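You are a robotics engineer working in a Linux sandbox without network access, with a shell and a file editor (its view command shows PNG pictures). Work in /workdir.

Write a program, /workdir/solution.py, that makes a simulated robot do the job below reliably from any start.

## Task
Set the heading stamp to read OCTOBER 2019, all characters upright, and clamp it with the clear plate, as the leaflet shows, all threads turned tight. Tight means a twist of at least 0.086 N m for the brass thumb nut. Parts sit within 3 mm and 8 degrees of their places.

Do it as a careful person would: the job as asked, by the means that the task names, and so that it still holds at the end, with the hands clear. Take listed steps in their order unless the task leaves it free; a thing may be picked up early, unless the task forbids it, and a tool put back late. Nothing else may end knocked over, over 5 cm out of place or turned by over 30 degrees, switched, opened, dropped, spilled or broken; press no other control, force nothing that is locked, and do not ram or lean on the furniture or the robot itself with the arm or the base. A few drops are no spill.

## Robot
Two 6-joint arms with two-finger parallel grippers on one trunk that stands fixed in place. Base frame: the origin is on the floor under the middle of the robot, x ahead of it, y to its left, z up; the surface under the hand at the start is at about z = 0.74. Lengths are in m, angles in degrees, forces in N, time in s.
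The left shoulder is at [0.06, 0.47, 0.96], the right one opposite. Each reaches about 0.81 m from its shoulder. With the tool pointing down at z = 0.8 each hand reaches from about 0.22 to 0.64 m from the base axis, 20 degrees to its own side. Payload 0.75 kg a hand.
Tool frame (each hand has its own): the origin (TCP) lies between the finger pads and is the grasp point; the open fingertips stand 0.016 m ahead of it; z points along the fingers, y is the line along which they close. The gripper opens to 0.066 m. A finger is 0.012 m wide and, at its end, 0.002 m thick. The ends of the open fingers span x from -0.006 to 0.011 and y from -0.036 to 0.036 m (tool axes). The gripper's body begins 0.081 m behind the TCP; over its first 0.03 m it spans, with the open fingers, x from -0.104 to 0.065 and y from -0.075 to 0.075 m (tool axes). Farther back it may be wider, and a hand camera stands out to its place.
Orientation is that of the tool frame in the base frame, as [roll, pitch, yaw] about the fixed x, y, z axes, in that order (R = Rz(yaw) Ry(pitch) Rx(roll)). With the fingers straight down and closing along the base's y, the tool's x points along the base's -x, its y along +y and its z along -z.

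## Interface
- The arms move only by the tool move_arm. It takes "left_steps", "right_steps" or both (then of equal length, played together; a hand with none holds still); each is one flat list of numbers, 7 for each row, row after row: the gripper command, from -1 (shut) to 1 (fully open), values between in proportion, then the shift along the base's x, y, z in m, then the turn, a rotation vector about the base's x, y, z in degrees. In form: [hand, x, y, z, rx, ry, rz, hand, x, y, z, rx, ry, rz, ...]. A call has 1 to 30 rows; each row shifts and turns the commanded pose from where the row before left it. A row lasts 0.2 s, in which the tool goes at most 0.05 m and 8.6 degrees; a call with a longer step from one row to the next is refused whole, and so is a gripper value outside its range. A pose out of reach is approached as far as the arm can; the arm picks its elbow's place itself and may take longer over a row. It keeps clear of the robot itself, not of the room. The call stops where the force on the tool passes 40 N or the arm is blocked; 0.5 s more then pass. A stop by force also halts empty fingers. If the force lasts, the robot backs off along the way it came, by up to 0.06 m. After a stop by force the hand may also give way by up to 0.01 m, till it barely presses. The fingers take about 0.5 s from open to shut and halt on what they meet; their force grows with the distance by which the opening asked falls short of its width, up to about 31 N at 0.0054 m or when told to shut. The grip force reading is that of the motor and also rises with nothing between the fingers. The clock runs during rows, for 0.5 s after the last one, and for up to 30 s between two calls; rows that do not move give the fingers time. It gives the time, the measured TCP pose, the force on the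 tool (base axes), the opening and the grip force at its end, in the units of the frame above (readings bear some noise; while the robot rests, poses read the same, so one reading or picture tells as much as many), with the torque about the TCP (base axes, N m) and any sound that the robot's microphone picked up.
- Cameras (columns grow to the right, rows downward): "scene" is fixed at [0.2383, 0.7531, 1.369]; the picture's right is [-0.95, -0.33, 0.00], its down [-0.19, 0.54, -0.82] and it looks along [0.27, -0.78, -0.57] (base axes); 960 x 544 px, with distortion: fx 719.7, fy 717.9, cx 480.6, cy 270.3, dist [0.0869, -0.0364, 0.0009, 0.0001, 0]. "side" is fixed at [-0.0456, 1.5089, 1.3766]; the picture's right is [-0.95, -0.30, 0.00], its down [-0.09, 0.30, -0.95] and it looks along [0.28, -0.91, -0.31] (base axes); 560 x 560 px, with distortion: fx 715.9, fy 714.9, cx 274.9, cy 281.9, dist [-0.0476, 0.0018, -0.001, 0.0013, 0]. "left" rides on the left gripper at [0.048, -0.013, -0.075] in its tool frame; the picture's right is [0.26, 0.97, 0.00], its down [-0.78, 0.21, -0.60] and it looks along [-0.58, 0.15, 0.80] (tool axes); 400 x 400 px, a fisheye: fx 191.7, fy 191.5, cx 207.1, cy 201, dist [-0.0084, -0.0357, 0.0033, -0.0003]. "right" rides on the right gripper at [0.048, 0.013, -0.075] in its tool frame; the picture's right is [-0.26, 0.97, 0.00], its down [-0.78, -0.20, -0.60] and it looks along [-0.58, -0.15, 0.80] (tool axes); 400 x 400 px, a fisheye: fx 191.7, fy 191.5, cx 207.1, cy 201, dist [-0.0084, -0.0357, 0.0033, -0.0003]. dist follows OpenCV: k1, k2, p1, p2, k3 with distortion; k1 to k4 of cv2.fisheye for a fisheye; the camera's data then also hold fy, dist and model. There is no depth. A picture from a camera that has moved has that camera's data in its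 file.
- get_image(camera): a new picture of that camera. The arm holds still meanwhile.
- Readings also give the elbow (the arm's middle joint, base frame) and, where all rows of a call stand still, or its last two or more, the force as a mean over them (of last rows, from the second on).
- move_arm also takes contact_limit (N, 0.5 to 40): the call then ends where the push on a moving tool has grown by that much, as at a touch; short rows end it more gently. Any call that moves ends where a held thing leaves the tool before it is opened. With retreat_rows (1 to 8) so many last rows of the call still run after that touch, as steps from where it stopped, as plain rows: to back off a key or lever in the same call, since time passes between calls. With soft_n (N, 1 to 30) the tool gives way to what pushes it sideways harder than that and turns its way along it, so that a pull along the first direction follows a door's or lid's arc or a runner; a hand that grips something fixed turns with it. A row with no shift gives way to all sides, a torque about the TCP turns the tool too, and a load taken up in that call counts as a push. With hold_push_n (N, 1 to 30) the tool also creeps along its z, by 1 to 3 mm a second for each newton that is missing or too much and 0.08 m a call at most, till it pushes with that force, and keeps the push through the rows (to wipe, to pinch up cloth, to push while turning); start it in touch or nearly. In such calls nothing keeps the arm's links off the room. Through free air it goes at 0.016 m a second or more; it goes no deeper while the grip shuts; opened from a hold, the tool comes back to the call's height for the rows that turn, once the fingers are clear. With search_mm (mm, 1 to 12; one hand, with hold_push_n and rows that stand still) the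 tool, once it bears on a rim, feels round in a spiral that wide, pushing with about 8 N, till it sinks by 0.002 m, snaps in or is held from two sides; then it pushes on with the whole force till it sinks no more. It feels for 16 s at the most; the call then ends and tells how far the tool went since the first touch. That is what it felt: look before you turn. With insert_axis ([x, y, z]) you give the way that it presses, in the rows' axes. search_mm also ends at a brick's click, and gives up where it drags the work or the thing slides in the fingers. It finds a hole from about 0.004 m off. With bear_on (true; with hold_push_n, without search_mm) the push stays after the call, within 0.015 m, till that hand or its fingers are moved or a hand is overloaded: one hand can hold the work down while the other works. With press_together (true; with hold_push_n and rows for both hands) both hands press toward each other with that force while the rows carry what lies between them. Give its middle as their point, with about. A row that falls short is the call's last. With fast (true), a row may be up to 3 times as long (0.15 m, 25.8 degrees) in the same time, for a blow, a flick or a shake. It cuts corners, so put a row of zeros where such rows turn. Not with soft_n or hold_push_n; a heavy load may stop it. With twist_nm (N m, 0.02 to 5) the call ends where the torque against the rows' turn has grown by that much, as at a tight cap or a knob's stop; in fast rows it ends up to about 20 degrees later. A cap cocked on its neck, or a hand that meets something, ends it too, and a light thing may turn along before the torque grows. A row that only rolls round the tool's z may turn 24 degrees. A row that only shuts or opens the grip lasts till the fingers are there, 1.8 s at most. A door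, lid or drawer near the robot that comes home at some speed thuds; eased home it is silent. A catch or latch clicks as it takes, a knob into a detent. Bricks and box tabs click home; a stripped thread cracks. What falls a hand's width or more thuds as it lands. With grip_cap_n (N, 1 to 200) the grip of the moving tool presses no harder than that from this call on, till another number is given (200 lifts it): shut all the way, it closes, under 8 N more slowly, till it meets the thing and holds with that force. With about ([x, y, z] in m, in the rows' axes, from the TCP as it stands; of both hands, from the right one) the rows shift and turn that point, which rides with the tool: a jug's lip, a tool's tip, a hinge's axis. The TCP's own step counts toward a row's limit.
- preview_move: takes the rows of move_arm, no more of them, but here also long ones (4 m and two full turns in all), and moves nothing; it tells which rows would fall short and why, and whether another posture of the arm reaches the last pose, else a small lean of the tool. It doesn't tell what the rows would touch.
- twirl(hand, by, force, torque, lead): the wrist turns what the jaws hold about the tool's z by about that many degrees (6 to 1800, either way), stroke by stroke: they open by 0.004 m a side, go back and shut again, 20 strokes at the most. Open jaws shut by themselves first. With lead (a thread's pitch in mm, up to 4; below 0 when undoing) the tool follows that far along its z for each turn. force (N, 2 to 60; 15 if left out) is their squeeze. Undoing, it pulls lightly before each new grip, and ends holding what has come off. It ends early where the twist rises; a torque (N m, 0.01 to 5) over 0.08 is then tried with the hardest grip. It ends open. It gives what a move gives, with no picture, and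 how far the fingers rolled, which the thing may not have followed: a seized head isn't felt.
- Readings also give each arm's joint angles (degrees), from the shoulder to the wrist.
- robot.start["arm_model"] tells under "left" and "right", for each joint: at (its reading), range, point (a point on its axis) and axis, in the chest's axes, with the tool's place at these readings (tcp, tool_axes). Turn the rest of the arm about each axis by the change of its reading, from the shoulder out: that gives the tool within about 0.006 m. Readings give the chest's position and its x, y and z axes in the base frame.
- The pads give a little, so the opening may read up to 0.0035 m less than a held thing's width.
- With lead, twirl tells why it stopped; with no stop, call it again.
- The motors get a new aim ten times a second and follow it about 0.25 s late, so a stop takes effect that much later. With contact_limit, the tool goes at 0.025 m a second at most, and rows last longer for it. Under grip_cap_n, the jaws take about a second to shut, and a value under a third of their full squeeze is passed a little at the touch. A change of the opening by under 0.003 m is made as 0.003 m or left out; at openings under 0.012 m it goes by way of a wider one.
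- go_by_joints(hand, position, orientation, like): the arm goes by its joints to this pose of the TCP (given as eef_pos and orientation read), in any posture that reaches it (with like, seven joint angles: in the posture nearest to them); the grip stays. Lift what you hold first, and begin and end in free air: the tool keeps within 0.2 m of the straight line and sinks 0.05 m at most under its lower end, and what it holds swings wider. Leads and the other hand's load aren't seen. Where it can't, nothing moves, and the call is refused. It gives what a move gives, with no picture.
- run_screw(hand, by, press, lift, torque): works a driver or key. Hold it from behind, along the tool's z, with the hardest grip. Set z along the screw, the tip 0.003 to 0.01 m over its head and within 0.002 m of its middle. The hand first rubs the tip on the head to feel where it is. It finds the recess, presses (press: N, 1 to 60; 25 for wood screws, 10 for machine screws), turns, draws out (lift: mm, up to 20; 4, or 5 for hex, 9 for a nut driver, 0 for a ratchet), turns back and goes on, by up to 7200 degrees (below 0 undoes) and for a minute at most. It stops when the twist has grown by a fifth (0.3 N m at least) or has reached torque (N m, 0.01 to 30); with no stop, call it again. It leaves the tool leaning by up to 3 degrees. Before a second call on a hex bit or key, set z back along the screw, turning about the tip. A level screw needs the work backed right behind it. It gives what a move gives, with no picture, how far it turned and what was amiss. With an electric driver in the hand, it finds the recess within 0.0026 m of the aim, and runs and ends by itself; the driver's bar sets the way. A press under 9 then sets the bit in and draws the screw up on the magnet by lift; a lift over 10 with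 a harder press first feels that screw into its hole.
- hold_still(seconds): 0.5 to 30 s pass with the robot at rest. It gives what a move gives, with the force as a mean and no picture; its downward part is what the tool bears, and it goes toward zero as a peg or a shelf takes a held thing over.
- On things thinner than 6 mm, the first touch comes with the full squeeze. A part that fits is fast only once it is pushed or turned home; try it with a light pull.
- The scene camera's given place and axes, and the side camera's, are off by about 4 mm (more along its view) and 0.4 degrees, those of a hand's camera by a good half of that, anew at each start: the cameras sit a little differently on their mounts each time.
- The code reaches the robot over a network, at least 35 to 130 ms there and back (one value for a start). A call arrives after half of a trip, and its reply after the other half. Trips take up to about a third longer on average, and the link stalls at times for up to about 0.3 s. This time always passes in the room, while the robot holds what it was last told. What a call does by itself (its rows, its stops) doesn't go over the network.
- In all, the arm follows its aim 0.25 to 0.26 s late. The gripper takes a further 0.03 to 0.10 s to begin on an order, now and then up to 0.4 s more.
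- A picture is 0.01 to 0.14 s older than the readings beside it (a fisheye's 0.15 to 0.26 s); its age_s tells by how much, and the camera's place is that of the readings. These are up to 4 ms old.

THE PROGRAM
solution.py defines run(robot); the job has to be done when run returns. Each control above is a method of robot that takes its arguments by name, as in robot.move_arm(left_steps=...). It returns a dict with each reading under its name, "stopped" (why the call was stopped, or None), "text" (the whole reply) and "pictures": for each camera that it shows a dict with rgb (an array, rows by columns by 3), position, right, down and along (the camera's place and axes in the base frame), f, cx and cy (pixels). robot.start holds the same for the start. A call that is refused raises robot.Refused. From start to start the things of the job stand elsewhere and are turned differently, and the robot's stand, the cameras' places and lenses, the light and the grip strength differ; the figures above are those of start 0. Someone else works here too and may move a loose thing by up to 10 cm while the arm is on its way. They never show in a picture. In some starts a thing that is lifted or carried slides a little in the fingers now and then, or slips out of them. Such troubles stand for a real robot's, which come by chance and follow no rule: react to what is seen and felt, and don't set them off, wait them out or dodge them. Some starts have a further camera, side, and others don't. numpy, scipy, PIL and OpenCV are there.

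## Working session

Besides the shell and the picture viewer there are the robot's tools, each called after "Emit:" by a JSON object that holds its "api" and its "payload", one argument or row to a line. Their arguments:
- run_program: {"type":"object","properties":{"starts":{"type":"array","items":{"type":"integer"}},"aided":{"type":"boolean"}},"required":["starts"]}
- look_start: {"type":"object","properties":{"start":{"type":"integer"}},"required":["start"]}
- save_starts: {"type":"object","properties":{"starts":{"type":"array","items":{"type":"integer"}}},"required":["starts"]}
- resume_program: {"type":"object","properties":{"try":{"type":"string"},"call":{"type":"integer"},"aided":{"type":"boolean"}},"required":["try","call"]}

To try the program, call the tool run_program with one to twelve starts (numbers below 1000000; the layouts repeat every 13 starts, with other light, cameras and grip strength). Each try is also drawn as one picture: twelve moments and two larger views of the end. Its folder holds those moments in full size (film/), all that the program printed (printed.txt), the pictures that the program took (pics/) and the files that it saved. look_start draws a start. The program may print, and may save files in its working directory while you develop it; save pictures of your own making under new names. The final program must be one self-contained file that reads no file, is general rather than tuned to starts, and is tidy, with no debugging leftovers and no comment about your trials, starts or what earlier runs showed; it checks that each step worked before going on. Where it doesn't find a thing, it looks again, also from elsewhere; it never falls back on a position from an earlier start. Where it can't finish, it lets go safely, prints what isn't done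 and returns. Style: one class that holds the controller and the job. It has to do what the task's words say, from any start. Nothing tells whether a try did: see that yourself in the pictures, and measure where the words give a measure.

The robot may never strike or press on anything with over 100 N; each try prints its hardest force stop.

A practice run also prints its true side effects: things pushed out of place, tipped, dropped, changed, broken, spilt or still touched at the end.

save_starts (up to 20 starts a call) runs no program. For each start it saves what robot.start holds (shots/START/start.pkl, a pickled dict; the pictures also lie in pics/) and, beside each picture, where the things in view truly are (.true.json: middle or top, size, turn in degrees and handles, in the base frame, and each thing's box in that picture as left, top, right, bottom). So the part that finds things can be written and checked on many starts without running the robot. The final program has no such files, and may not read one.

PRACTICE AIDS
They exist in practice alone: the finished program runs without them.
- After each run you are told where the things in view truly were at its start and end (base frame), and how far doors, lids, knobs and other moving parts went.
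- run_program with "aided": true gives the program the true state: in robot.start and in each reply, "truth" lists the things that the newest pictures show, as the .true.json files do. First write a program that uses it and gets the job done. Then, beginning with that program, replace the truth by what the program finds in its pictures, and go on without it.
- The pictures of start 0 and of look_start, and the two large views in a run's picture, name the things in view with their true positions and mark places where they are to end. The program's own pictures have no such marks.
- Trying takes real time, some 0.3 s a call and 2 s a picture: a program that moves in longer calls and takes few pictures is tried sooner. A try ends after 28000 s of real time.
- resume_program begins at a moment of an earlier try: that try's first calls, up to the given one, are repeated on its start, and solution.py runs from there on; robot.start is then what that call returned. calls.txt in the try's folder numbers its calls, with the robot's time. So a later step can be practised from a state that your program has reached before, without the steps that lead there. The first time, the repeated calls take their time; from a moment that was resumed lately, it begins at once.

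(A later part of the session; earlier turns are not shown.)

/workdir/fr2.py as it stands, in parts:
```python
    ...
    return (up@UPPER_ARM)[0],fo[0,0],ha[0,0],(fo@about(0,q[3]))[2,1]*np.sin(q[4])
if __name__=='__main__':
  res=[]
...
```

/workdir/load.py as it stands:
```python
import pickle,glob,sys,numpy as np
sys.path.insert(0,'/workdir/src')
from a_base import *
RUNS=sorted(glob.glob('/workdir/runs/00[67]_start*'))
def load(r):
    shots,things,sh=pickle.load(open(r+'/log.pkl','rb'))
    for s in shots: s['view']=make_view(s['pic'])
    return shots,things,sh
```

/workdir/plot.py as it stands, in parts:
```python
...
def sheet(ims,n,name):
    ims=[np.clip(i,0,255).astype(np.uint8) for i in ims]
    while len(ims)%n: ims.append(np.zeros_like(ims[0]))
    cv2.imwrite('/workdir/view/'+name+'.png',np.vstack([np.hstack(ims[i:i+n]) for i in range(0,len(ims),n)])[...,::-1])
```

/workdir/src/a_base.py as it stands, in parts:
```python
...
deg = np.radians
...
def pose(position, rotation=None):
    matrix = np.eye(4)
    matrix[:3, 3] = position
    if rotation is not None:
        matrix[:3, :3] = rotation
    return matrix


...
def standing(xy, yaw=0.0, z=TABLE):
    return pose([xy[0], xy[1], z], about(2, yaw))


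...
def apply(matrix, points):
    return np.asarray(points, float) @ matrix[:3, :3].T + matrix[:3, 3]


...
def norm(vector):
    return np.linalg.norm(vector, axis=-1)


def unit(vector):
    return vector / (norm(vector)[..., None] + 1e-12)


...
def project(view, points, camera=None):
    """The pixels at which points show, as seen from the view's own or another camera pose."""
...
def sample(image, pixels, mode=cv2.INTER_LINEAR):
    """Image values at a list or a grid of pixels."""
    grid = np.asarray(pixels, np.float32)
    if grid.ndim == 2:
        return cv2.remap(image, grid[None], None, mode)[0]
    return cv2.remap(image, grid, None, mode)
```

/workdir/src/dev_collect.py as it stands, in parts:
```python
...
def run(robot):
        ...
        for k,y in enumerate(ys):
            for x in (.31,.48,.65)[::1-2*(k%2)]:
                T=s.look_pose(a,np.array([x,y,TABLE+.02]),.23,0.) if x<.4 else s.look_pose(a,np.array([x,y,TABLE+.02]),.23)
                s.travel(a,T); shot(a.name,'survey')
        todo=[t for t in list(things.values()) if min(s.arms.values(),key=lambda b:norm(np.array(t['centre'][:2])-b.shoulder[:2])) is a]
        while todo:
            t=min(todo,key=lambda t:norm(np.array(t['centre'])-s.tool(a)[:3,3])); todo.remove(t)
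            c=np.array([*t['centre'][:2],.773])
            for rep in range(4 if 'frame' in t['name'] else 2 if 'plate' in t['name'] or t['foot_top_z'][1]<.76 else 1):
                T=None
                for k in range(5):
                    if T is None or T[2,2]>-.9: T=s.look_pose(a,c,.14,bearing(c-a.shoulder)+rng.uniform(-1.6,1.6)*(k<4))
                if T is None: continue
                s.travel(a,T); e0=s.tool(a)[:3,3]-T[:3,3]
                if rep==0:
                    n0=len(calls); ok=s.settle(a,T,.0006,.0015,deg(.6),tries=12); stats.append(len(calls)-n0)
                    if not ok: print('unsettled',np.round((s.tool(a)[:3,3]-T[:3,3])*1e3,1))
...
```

View /workdir/view/p.png

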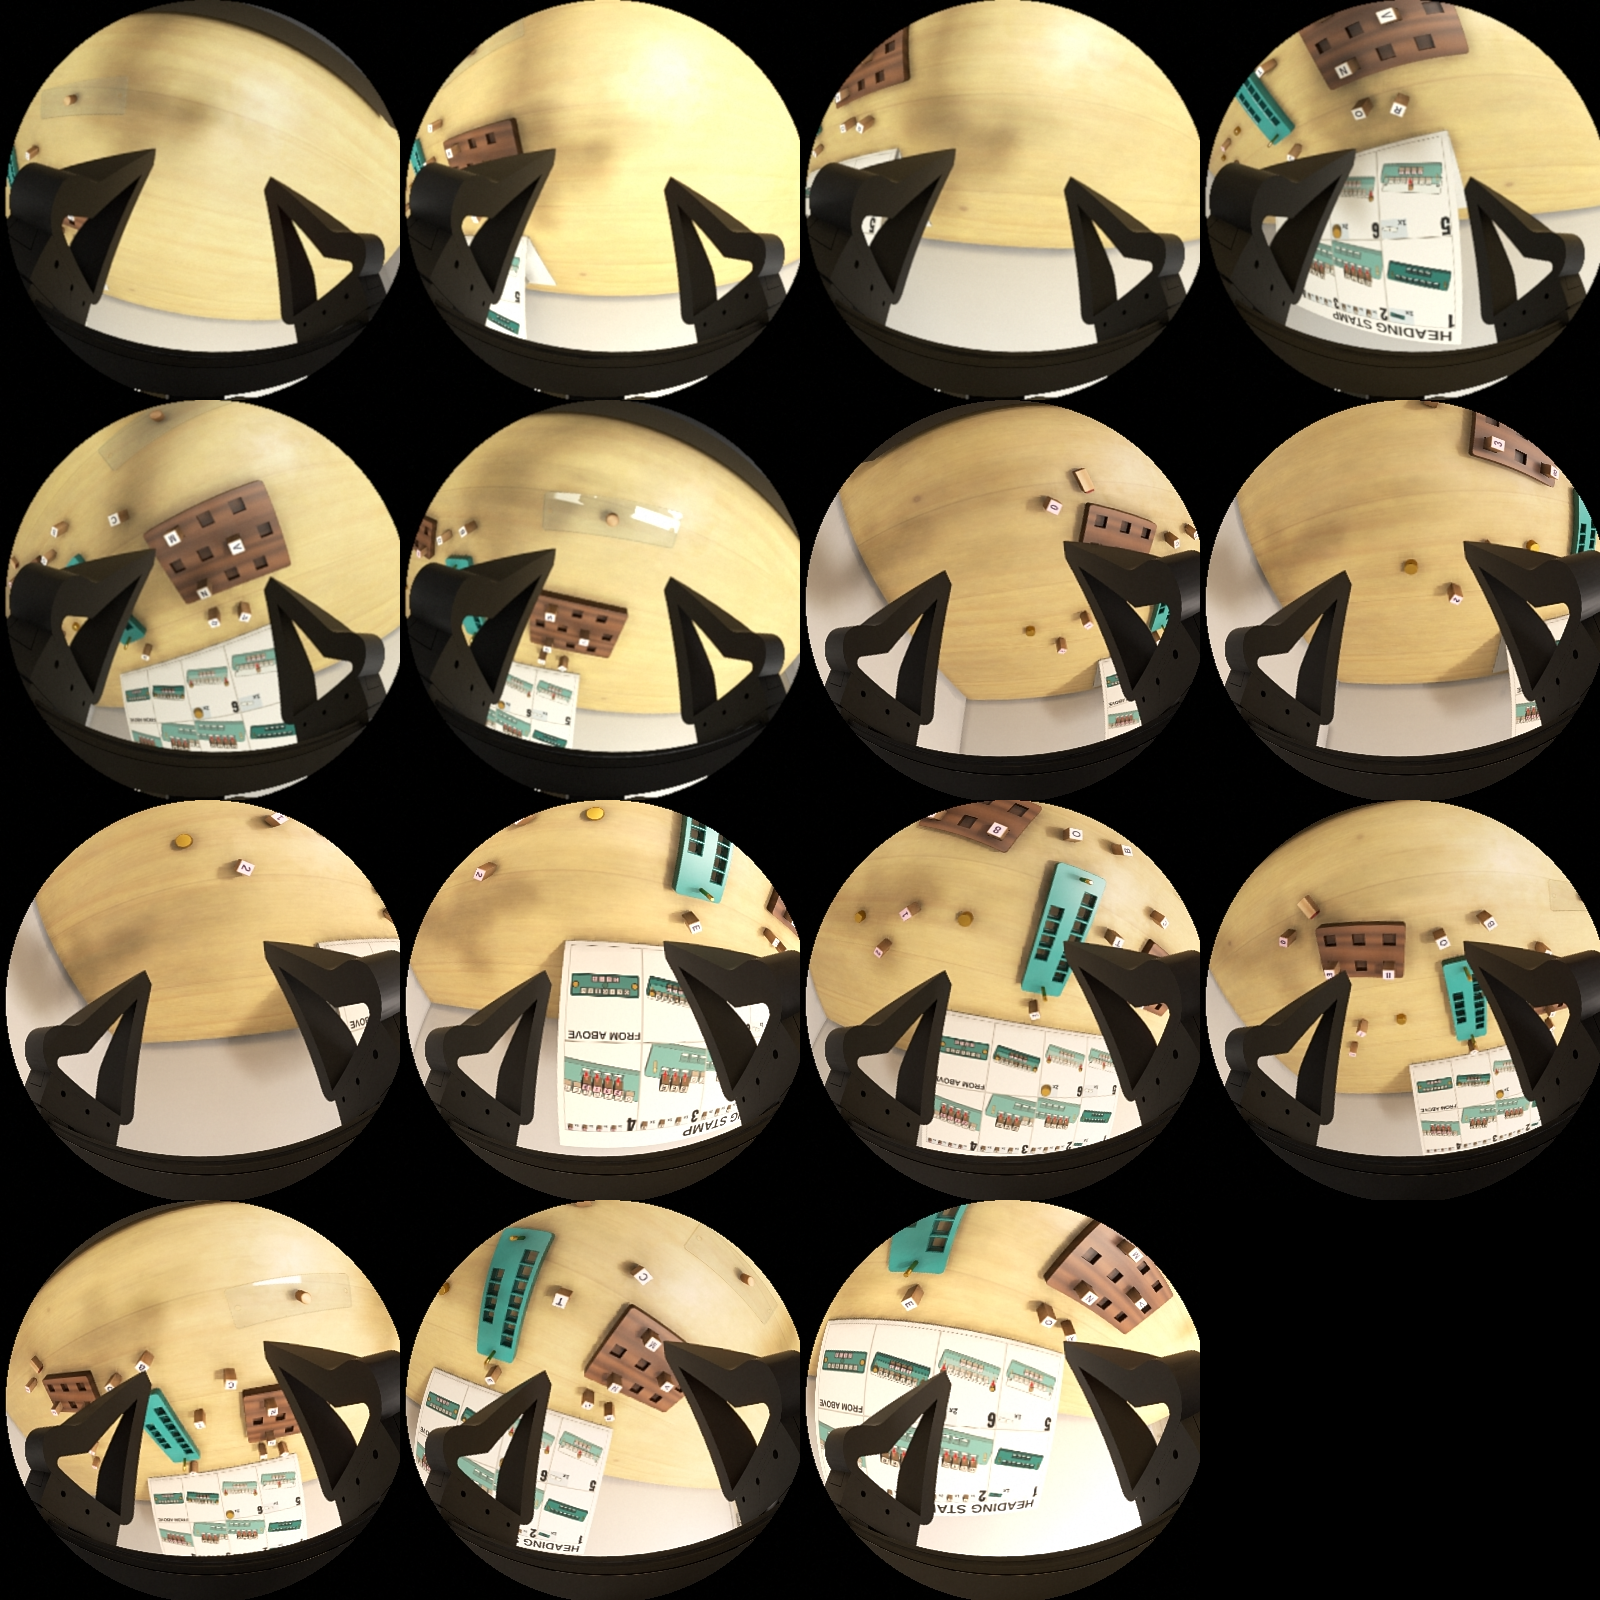

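View /workdir/view/q.png

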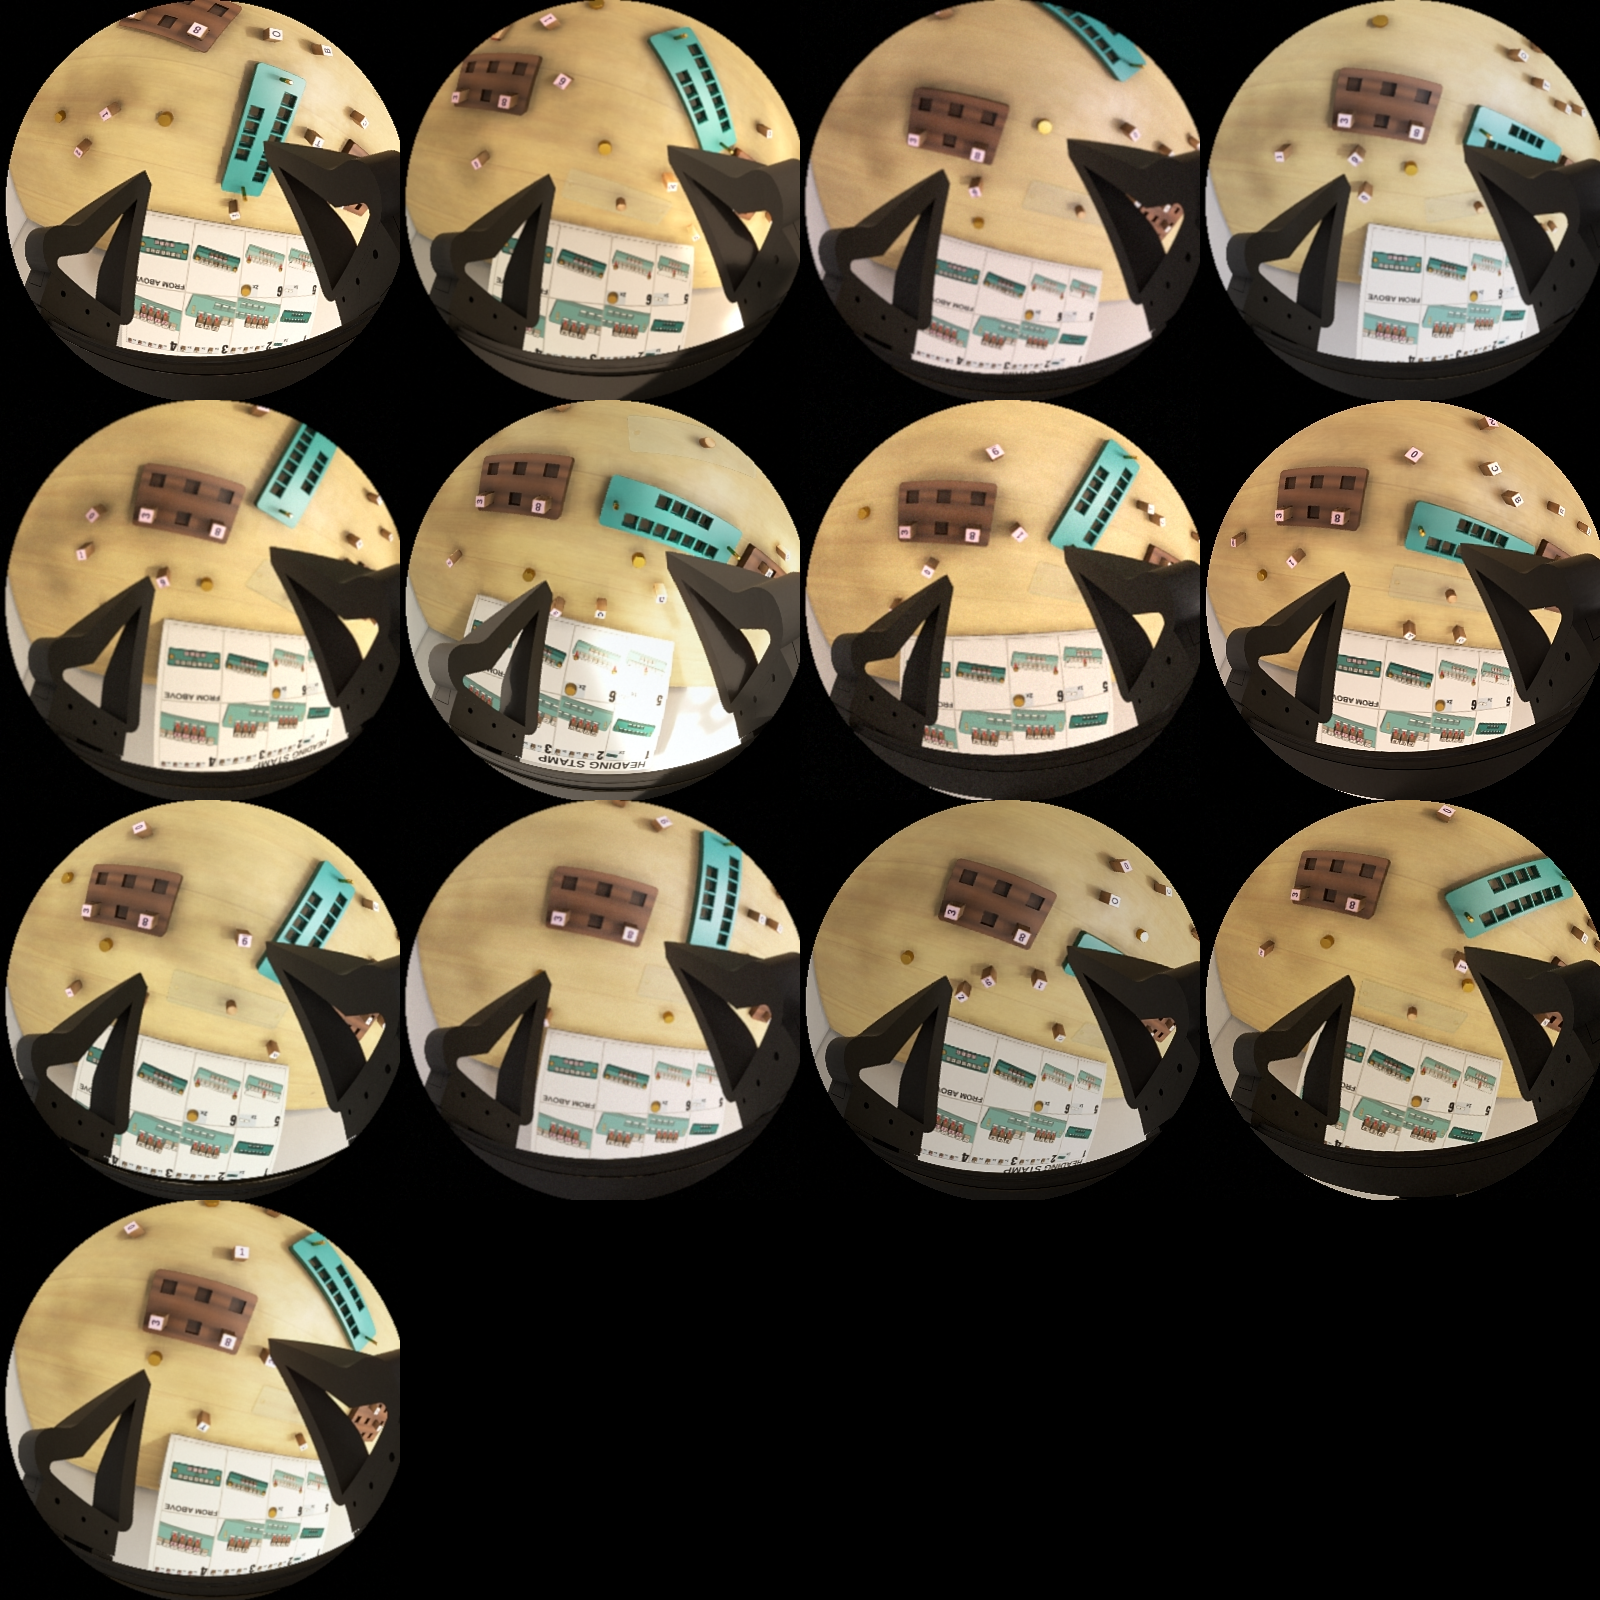

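```bash
cd /workdir; cat > t4.py <<'E'
from load import *
from plot import *
def patch(view,c,z,half=.025,n=100,yaw=0,cam=None):
    u=(np.arange(n)+.5)/n*2*half-half; X,Y=np.meshgrid(u,-u)
    P=apply(standing(c,yaw,z),np.stack([X,Y,0*X],-1))
    return sample(view.rgb,project(view,P,cam),cv2.INTER_CUBIC)
def target(s,things):
    c=[t for t in things if t['name']==s['tag']]
    aim=apply(s['read'],[.048-.18*.14,0,.14-.075])
    return min(c,key=lambda t:norm(np.array(t['centre'][:2])-aim[:2]))
if __name__=='__main__':
  ims=[];im2=[]
  for r in RUNS:
    shots,things,sh=load(r); row=[];row2=[]
    for s in shots:
        if s['tag'] in('scene','survey') or 'holder' in s['tag'] or 'frame' in s['tag'] or 'leaf' in s['tag']: continue
        t=target(s,things)
        if 'peg' in t['name'] and t['foot_top_z'][1]>.77: row.append(patch(s['view'],t['centre'],t['foot_top_z'][1],.022,88,deg(t['yaw'])))
        else: row2.append(patch(s['view'],t['centre'],t['foot_top_z'][1],.03,120))
    ims+=row+[np.zeros((88,88,3))]*(16-len(row)); im2+=(row2+[np.zeros((120,120,3))]*8)[:8]
  sheet(ims,16,'p'); sheet(im2,8,'q')
E
python t4.py
```

```text
(no output)
```

View /workdir/view/p.png

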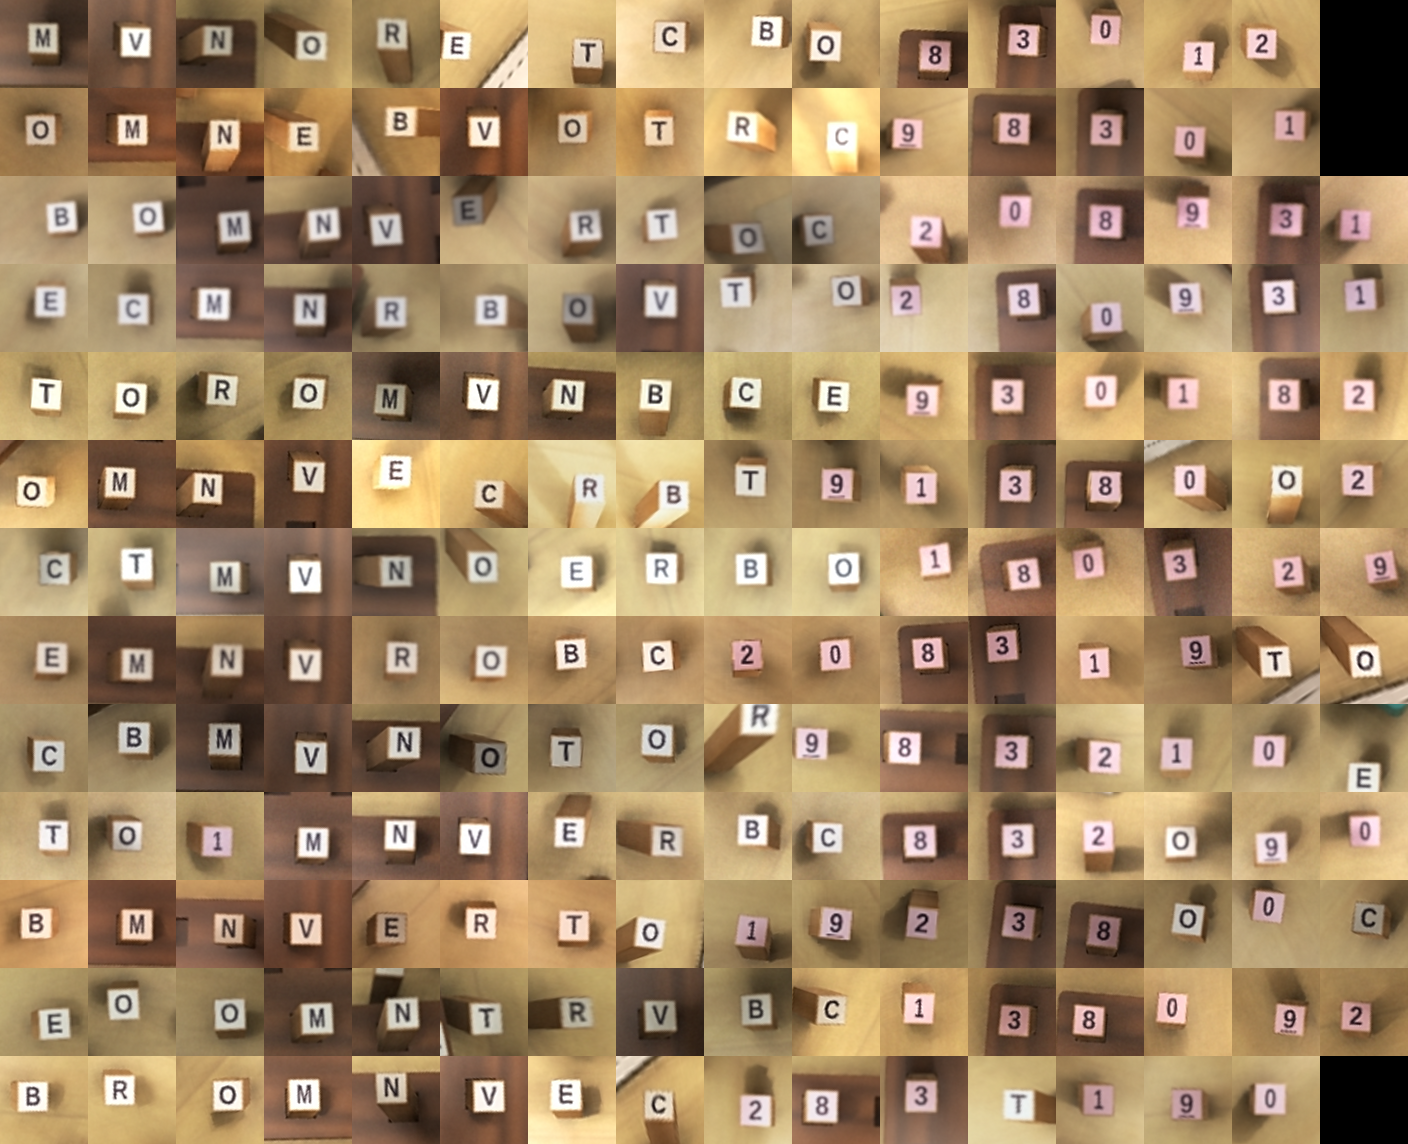

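View /workdir/view/q.png

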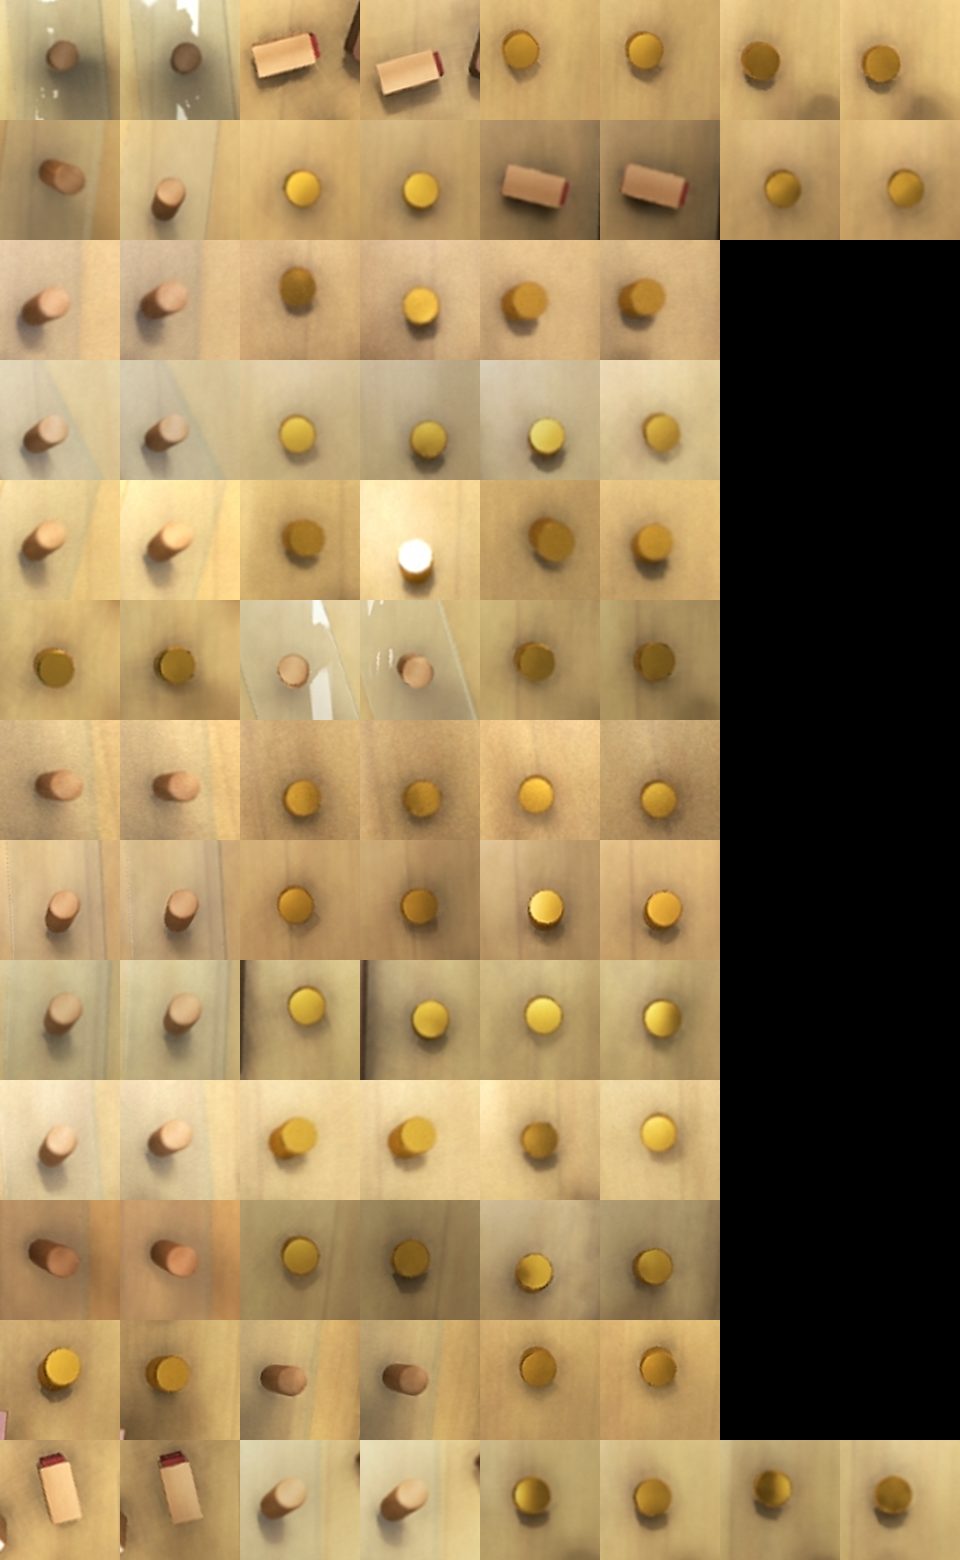

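```bash
cd /workdir; cat > g1.py <<'E'
from t4 import *
# align every close label on its outline (blue channel), average per glyph
N=100;H=.0125
u=(np.arange(N)+.5)/N*2*H-H; X,Y=np.meshgrid(u,-u)
data={}
for r in RUNS:
    shots,things,sh=load(r)
    for s in shots:
        if 'peg' not in s['tag'] or 'holder' in s['tag']: continue
        t=target(s,things)
        if t['foot_top_z'][1]<.77: continue
        v=s['view']; z=t['foot_top_z'][1]
        if unit(v.pose[:3,3]-[*t['centre'][:2],z])[2]<.85: continue
        p=patch(v,t['centre'],z,.022,88,deg(t['yaw']))
        b=p[...,2]; k=np.zeros((40,40),np.float32); k[5:35,5:35]=1; k[9:31,11:29]=.55
        m=cv2.matchTemplate(b,k,cv2.TM_CCOEFF_NORMED); i,j=np.unravel_index(m.argmax(),m.shape)
        F=standing(t['centre'],deg(t['yaw']),z)@pose([(j+20-44)*.0005,-(i+20-44)*.0005,0])
        data.setdefault(t['name'].split()[1],[]).append([v,F,np.zeros(6)])
def get(d,p=None):
    v,F,q=d; p=q if p is None else p
    P=np.stack([X*(1+p[2])+Y*p[3]+p[0]*.01,Y*(1+p[5])+X*p[4]+p[1]*.01,0*X],-1)
    return sample(v.rgb,project(v,apply(F,P)),cv2.INTER_CUBIC)
def nz(a,m): a=a-a[m].mean(); return a/a[m].std()
m=(abs(X)<.0095)&(abs(Y)<.0095)
out={};ims=[]
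for g,L in data.items():
    for it in range(3):
        mean=np.mean([nz(get(d)[...,2],m) for d in L],0)
        for d in L: d[2]=optimize.least_squares(lambda p:(nz(get(d,p)[...,2],m)-mean)[m][::3],d[2]+1e-9,diff_step=None,x_scale=.05,jac=lambda p:np.array([(nz(get(d,p+.01*e)[...,2],m)-nz(get(d,p-.01*e)[...,2],m))[m][::3]/.02 for e in np.eye(6)]).T,max_nfev=6).x
        mp=np.mean([d[2] for d in L],0); mp[:2]=0
        for d in L: d[2]=d[2]-mp
    mean=np.mean([get(d)/get(d)[m].mean() for d in L],0); out[g]=mean
    ims.append(cv2.resize(mean*160,None,fx=2.5,fy=2.5,interpolation=cv2.INTER_CUBIC))
pickle.dump(out,open('glyph_mean.pkl','wb')); sheet(ims,5,'p'); print({g:len(L) for g,L in data.items()})
E
time python g1.py
```

```text
{'m': 13, 'v': 13, 't': 10, 'c': 11, 'b': 11, 'o': 20, 'eight': 13, 'three': 13, 'zero': 13, 'one': 13, 'two': 12, 'r': 8, 'nine': 12, 'n': 6, 'e': 11}
real	0m7.220s
user	0m13.443s
sys	0m0.327s
```

View /workdir/view/p.png

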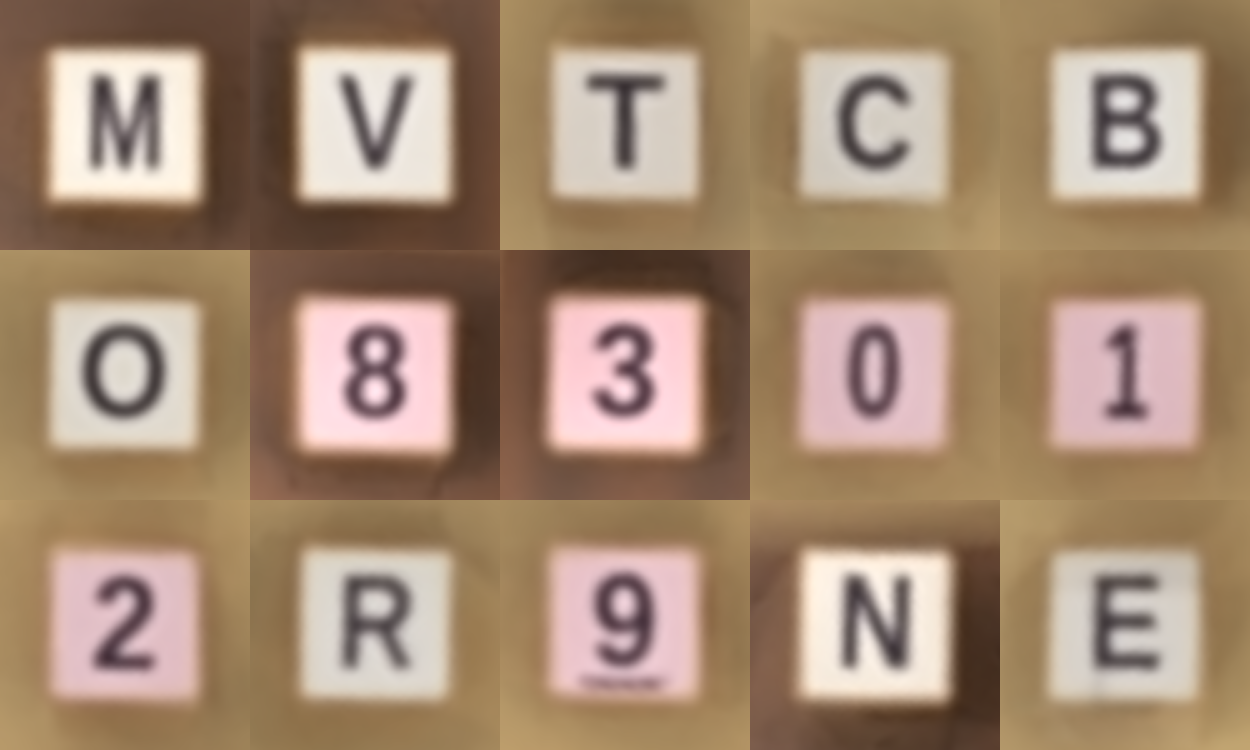

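```bash
cd /workdir; python - <<'E'
from load import *
for r in RUNS:
    shots,things,sh=load(r)
    print(r[-2:],[(i,t['centre'],t['size'],t['yaw'],t['tilt']) for i,t in enumerate(things) if 'leaf' in t['name']],len(things))
    print('    ',[(t['centre'],t['size'],t['yaw']) for i,t in enumerate(things) if 'holder' in t['name']])
E
cat > g2.py <<'E'
from load import *
from plot import *
def oval(x, y, wide, high, start=0, end=360):
    return [(x + wide * np.cos(a), y + high * np.sin(a)) for a in deg(np.linspace(start, end, 17))]
SRC='''{
    "O": [oval(0.0, 0.3, 3.3, 4.1)],
    "C": [oval(0.2, 0.3, 3.1, 4.1, 35, 325)],
    "T": [[(-3.1, 4.3), (3.1, 4.3)], [(0.0, 4.3), (0.0, -3.7)]],
    "B": [oval(0.6, 2.4, 2.0, 1.9, 90, -90) + [(-2.4, 0.5)], oval(0.7, -1.6, 2.2, 2.1, 90, -90) + [(-2.4, -3.7), (-2.4, 4.3), (0.6, 4.3)]],
    "E": [[(2.8, 4.3), (-2.3, 4.3), (-2.3, -3.7), (2.9, -3.7)], [(-2.3, 0.4), (2.5, 0.4)]],
    "R": [[(-2.5, -3.7), (-2.5, 4.3)] + oval(0.7, 2.1, 2.2, 2.2, 90, -90) + [(-2.5, -0.1)], [(0.8, -0.1), (3.0, -3.8)]],
    "N": [[(-2.6, -3.7), (-2.6, 4.3), (2.6, -3.7), (2.6, 4.3)]],
    "V": [[(-2.8, 4.3), (0.0, -3.7), (2.8, 4.3)]],
    "M": [[(-2.9, -3.7), (-2.7, 4.3), (0.0, -3.4), (2.7, 4.3), (2.9, -3.7)]],
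    "2": [oval(0.0, 2.2, 2.2, 2.1, 165, -35) + [(-2.2, -2.8), (-2.3, -3.7), (2.4, -3.7)]],
    "0": [oval(0.0, 0.3, 1.9, 4.1)],
    "1": [[(-1.6, 2.9), (0.3, 4.3), (0.3, -3.7)], [(-1.6, -3.8), (1.8, -3.8)]],
    "9": [oval(0.0, 2.0, 2.2, 2.4), oval(0.0, 0.5, 2.3, 4.0, 30, -140), [(-3.6, -5.9), (3.6, -5.9)]],
    "8": [oval(0.0, 2.5, 2.0, 1.9), oval(0.0, -1.6, 2.3, 2.2)],
    "3": [oval(0.0, 2.4, 2.0, 1.9, 160, -100), oval(0.0, -1.6, 2.3, 2.2, 100, -160)],
}'''
import re
NAME=dict(zip('OCTBERNVM201983','o c t b e r n v m two zero one nine eight three'.split()))
M=pickle.load(open('glyph_mean.pkl','rb'))
N=100;H=12.5;u=(np.arange(N)+.5)/N*2*H-H; X,Y=np.meshgrid(u,-u); P=np.stack([X,Y],-1)
def dist(strokes,P):
    a=np.array([p for s in strokes for p in s[:-1]]); b=np.array([p for s in strokes for p in s[1:]])
    d=P[...,None,:]-a; t=np.clip((d*(b-a)).sum(-1)/(((b-a)**2).sum(-1)+1e-9),0,1)
    return norm(d-t[...,None]*(b-a)).min(-1)
from scipy.special import erf
ims=[]
for line in SRC.split('\n')[1:-1]:
    g=line.strip()[1]; body=line.strip()[5:-1]
    nums=[float(x) for x in re.findall(r'-?\d+\.\d',body)]; fmt=re.sub(r'-?\d+\.\d','{}',body)
    im=M[NAME[g]][...,2]
    # label square
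    def sq(p): return (1+erf((p[2]-abs(X-p[0]))/p[3]))*(1+erf((p[2]-abs(Y-p[1]))/p[3]))/4
    ring=(np.maximum(abs(X),abs(Y))>6.3)&(np.maximum(abs(X),abs(Y))<9)&((Y>-5)|(abs(X)>5)|(Y<-6.9))
    p=optimize.least_squares(lambda p:(sq(p)*p[4]+p[5]-im)[ring],[0,0,7.5,.7,1,.5]).x
    inner=(abs(X-p[0])<6.2)&(abs(Y-p[1])<6.6); Q=P[inner]-p[:2]
    def model(v,Q):
        d=dist(eval(fmt.format(*v[4:])),Q); return v[0]-v[1]*(erf((v[2]-d)/v[3])+erf((v[2]+d)/v[3]))/2
    v0=np.r_[p[4]+p[5],1,.7,.8,nums]
    v=optimize.least_squares(lambda v:np.r_[model(v,Q[::2])-im[inner][::2],.15*(v[4:]-v0[4:])],v0).x
    print('    "%s": %s,'%(g,fmt.format(*[('%.1f'%x).replace('-0.0','0.0') for x in v[4:]])),'#',np.round(p[:4],2),np.round(v[2:4],2))
    a=model(v,P-p[:2]); ims+=[np.dstack([np.hstack([im,a])*150]*3)]
sheet(ims,5,'p')
E
time python g2.py
```

```text
t1 [(19, [0.8, -0.069, 0.873], [0.42, 0.193, 0.265], -86.0, 0)] 21
     []
t4 [(19, [0.799, -0.131, 0.873], [0.42, 0.193, 0.265], -91.0, 0)] 22
     [([0.479, -0.38, 0.749], [0.126, 0.084, 0.018], -92.0)]
13 [] 21
     [([0.53, -0.285, 0.749], [0.126, 0.084, 0.018], -90.0)]
15 [(21, [0.795, -0.024, 0.873], [0.42, 0.193, 0.265], -93.0, 0)] 22
     [([0.48, -0.235, 0.749], [0.126, 0.084, 0.018], -90.0)]
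16 [(21, [0.769, -0.016, 0.873], [0.42, 0.193, 0.265], -89.0, 0)] 22
     [([0.48, -0.235, 0.749], [0.126, 0.084, 0.018], -90.0)]
18 [(19, [0.801, -0.221, 0.873], [0.42, 0.193, 0.265], -92.0, 0), (22, [0.835, -0.226, 0.873], [0.42, 0.193, 0.265], -89.0, 0)] 23
     [([0.48, -0.335, 0.749], [0.126, 0.084, 0.018], -90.0)]
19 [(20, [0.786, -0.155, 0.873], [0.42, 0.193, 0.265], -82.0, 0), (21, [0.819, -0.132, 0.873], [0.42, 0.193, 0.265], -80.0, 0)] 22
     []
20 [(20, [0.814, -0.103, 0.873], [0.42, 0.193, 0.265], -92.0, 0)] 21
     []
21 [] 21
     [([0.48, -0.335, 0.749], [0.126, 0.084, 0.018], -90.0)]
22 [(21, [0.803, -0.069, 0.873], [0.42, 0.193, 0.265], -88.0, 0)] 22
     [([0.48, -0.235, 0.749], [0.126, 0.084, 0.018], -90.0)]
23 [(21, [0.799, -0.051, 0.873], [0.42, 0.193, 0.265], -93.0, 0)] 22
     [([0.48, -0.235, 0.749], [0.126, 0.084, 0.018], -90.0)]
24 [(20, [0.815, -0.124, 0.873], [0.42, 0.193, 0.265], -92.0, 0)] 22
     [([0.48, -0.335, 0.749], [0.126, 0.084, 0.018], -90.0)]
25 [] 21
     [([0.48, -0.235, 0.749], [0.126, 0.084, 0.018], -90.0)]
    "O": [oval(0.0, 0.3, 3.4, 4.0)], # [-0.06  0.05  7.3   0.92] [0.79 0.61]
    "C": [oval(0.2, 0.3, 3.1, 4.0, 35, 325)], # [-0.04 -0.03  7.28  0.9 ] [0.75 0.59]
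    "T": [[(-2.8, 4.2), (2.9, 4.1)], [(0.0, 4.2), (0.0, -3.5)]], # [0.01 0.02 7.27 0.89] [0.82 0.63]
    "B": [oval(0.4, 2.4, 1.9, 1.8, 90, -90) + [(-2.4, 0.5)], oval(0.6, -1.6, 2.1, 2.0, 90, -90) + [(-2.4, -3.5), (-2.4, 4.1), (0.5, 4.3)]], # [0.05 0.05 7.37 0.9 ] [0.78 0.58]
    "E": [[(2.6, 4.4), (-2.1, 4.4), (-2.2, -3.4), (2.5, -3.5)], [(-2.2, 0.5), (2.1, 0.5)]], # [-0.05 -0.15  7.35  1.03] [0.74 0.67]
    "R": [[(-2.5, -3.3), (-2.3, 4.1)] + oval(0.4, 2.1, 2.2, 2.2, 90, -90) + [(-2.4, 0.1)], [(0.8, -0.1), (2.4, -3.4)]], # [0.1  0.   7.37 1.01] [0.77 0.69]
    "N": [[(-2.5, -3.4), (-2.0, 4.3), (2.5, -3.7), (2.9, 4.0)]], # [-0.11  0.03  7.41  1.07] [0.75 0.67]
    "V": [[(-2.8, 4.1), (0.0, -4.0), (2.9, 4.0)]], # [0.05 0.05 7.53 0.93] [0.73 0.64]
    "M": [[(-2.8, -3.3), (-2.3, 4.4), (0.0, -3.2), (2.5, 4.4), (2.8, -3.4)]], # [-0.01 -0.03  7.48  0.94] [0.71 0.71]
    "2": [oval(0.1, 2.3, 2.0, 1.9, 165, -35) + [(-2.0, -2.9), (-2.2, -3.5), (2.0, -3.8)]], # [-0.09  0.    7.26  1.05] [0.77 0.64]
    "0": [oval(-0.1, 0.4, 1.9, 4.0)], # [-0.04  0.    7.25  1.12] [0.77 0.61]
    "1": [[(-1.0, 3.3), (0.2, 4.2), (0.2, -3.7)], [(-1.2, -3.6), (1.4, -3.6)]], # [0.05 0.04 7.29 1.  ] [0.7  0.64]
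    "9": [oval(0.0, 2.0, 2.1, 2.3), oval(-0.1, -0.8, 2.2, 2.8, 30, -140), [(-3.3, -6.9), (3.0, -6.9)]], # [-0.09  0.16  7.31  1.05] [0.45 0.92]
    "8": [oval(0.2, 2.5, 2.0, 1.9), oval(0.2, -1.5, 2.2, 2.1)], # [-0.12 -0.09  7.51  1.11] [0.76 0.61]
    "3": [oval(-0.1, 2.6, 2.0, 1.9, 160, -100), oval(-0.1, -1.4, 2.2, 2.1, 100, -160)], # [-0.02 -0.05  7.5   1.12] [0.73 0.65]
real	0m6.023s
user	0m11.858s
sys	0m0.080s
```

```bash
cd /workdir; cat fit2.py | head -70; echo ------; cat fit3.py; python - <<'E'
from load import *
from plot import *
ims=[]
for r in RUNS[5:7]:
    shots,things,sh=load(r); print([s['tag'] for s in shots if 'leaf' in s['tag']])
for r in RUNS:
    shots,things,sh=load(r)
    ims+=[s['view'].rgb[:250] for s in shots if 'frame' in s['tag']][:2]
sheet(ims[:24],4,'p')
E
```

```text
from fit1 import *
def model(g):
    L,W,pitch,mouth,row=g
    P=[];N=[];K=[]
    for t in np.linspace(-.088,.088,45):
        for s in(-1,1): P.append((t,s*W/2));N.append((0,s));K.append(0)
    for t in np.linspace(-.025,.025,16):
        for s in(-1,1): P.append((s*L/2,t));N.append((s,0));K.append(1)
    for cx,cy in [((i-3)*pitch,row) for i in range(7)]+[((i-1.5)*pitch,-row) for i in range(4)]:
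        for t in np.linspace(-.0065,.0065,5):
            for s in(-1,1):
                P.append((cx+t,cy+s*mouth/2));N.append((0,-s));K.append(2)
                P.append((cx+s*mouth/2,cy+t));N.append((-s,0));K.append(3)
    return np.array(P),np.array(N,float),np.array(K)
def world(fx,g,H):
    Rf=rz(fx[2]);T=np.array([fx[0],fx[1],.74+H]);P,N,K=model(g)
    return np.c_[P,np.zeros(len(P))]@Rf.T+T,np.c_[N,np.zeros(len(N))]@Rf.T,K
def edges(d,Q,N,rng):
    f=d['rgb'].astype(np.float32)
    uv=project(d,Q);n=project(d,Q+np.cross([0,0,1],N)*1e-4)-uv;n=np.c_[n[:,1],-n[:,0]];n/=np.linalg.norm(n,axis=1)[:,None]
    n*=np.sign(((project(d,Q+N*1e-4)-uv)*n).sum(1))[:,None]
    s=np.arange(-rng-2,rng+2.01,.25)
    G=(uv[:,None]+n[:,None]*s[None,:,None]).astype(np.float32)
    t=np.c_[n[:,1],-n[:,0]].astype(np.float32)[:,None]
    pr=sum(cv2.remap(f,G[...,0]+k*t[...,0],G[...,1]+k*t[...,1],cv2.INTER_CUBIC) for k in(-1,0,1))/3
    D=pr[:,10:-6]-pr[:,6:-10]
    ins=pr[:,2:-14]
    g=np.linalg.norm(D,axis=2)*((ins[...,1]-ins[...,0])/(ins[...,1]+ins[...,0]+12)>.1)*(D[...,1]<D[...,0]+0*D[...,2]+100)
    g=g*((D[...,1]<0)|(D[...,0]>D[...,1]+5))
    k=g.argmax(1);i=np.arange(len(k));ok=(g.max(1)>8)&(k>0)&(k<g.shape[1]-1);k=np.clip(k,1,g.shape[1]-2)
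    a,b,e=g[i,k-1],g[i,k],g[i,k+1];ok&=(a>0)&(e>0)
    off=s[k+8]+.25*.5*(a-e)/(a-2*b+e-1e-9)
    return uv+n*off[:,None],n,ok
def fit2(c,fx,g,H,x):
    Q,N,K=world(fx,g,H)
    for rng in(3,2,1.5,1.5):
        tg,n,ok=edges(moved(c,x),Q,N,rng)
        fun=lambda x:np.r_[((project(moved(c,x),Q[ok])-tg[ok])*n[ok]).sum(1)]
        r=optimize.least_squares(fun,x,loss='cauchy',f_scale=.3,x_scale=[1,1,1,10,10,10]);x=r.x
    return x,r.fun,K[ok],(tg,n,ok)
if __name__=='__main__':
    log,shots=pickle.load(open('runs/003_start0/log.pkl','rb'))
    fx=(.324,-.175,np.radians(-116));H=.016
    g=np.array([.196,.066,.0205,.0186,.018])
    shots=shots[:18]
    X=[fit(s[2],fx,H)[0]*[0,0,0,0,0,1] for s in shots]
    X=[np.r_[0,0,0,np.radians([-1.1,-.8,2.5])] for s in shots]
    for it in range(4):
        obs=[]
        for i,s in enumerate(shots):
            X[i],res,K,o=fit2(s[2],fx,g,H,X[i]);obs.append(o)
        def fun(v):
            Q,N,K=world(fx,np.r_[.196,v[:4]],H);out=[]
            for i,s in enumerate(shots):
                c=dict(s[2]);tg,n,ok=obs[i]
                out.append(((project(moved(c,v[4+6*i:10+6*i]),Q[ok])-tg[ok])*n[ok]).sum(1))
            return np.concatenate(out)
        r=optimize.least_squares(fun,np.r_[g[1:],np.ravel(X)],loss='cauchy',f_scale=.3,x_scale='jac',max_nfev=15)
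        g[1:]=r.x[:4];X=list(r.x[4:].reshape(-1,6));print(g*1e3,np.median(abs(r.fun)))
    for (tag,h,c,r),x in zip(shots,X):
        x,res,K,o=fit2(c,fx,g,H,x)
        p=np.array(r[h+'_eef_pos']);R=RR(r[h+'_orientation']);q=ik(h,p,R)
        Rm=Rot.from_rotvec(x[3:]).as_matrix()
        dp=c['position']+x[:3]+Rm@(p-c['position'])-p
        print(np.degrees(q).round(0),'dTCP',dp*1e3,'drot',np.degrees(x[3:]),'tool',np.degrees(R.T@x[3:]),np.median(abs(res)).round(2),len(res),np.array([np.median(res[K==k]) for k in range(4)]))
------
from fit2 import *
log,shots=pickle.load(open('runs/003_start0/log.pkl','rb'))
fx=(.324,-.175,np.radians(-116));H=.016
g=np.array([.196,.0657,.0205,.018,.018])
shots=[shots[i] for i in (0,1,2,3,4,5,6,7,8,9,10,13,14,15,17)]
X=[np.r_[0,0,0,np.radians([-1.1,-.8,2.5])] for s in shots]
intr=np.zeros(6)
def cam(s,i):
    c=dict(s[2]);c['f']+=i[0];c['fy']+=i[1];c['cx']+=i[2];c['cy']+=i[3];c['dist']=c['dist']+[i[4],i[5],0,0];return c
for it in range(3):
    obs=[]
    for i,s in enumerate(shots):
        X[i],res,K,o=fit2(cam(s,intr),fx,g,H,X[i]);obs.append(o)
    def fun(v):
        Q,N,K=world(fx,np.r_[.196,v[:4]],H);out=[]
        for i,s in enumerate(shots):
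            tg,n,ok=obs[i]
            out.append(((project(moved(cam(s,v[-6:]),v[4+6*i:10+6*i]),Q[ok])-tg[ok])*n[ok]).sum(1))
        return np.concatenate(out)
    r=optimize.least_squares(fun,np.r_[g[1:],np.ravel(X),intr],loss='cauchy',f_scale=.3,x_scale='jac',max_nfev=15)
    g[1:]=r.x[:4];X=list(r.x[4:-6].reshape(-1,6));intr=r.x[-6:];print(g*1e3,np.median(abs(r.fun)),intr*[1,1,1,1,100,100])
ims=[]
for i in (1,4):
    c=moved(cam(shots[i],intr),X[i]);Q,N,K=world(fx,g,H);tg,n,ok=obs[i];uv=project(c,Q)
    im=cv2.resize(c['rgb'],None,fx=4,fy=4,interpolation=cv2.INTER_CUBIC)
    for a,b in zip(uv[ok],tg[ok]):
        cv2.line(im,tuple(np.int32((a+.5)*4)),tuple(np.int32((a+(b-a)*8+.5)*4)),(255,0,0),1)
        cv2.circle(im,tuple(np.int32((a+.5)*4)),1,(255,255,255))
    ims.append(im)
save('view/a.png',np.vstack([ims[0][150:800,250:1400],ims[1][100:1000,250:1400]]))
['stamp leaflet']
['stamp leaflet']
```

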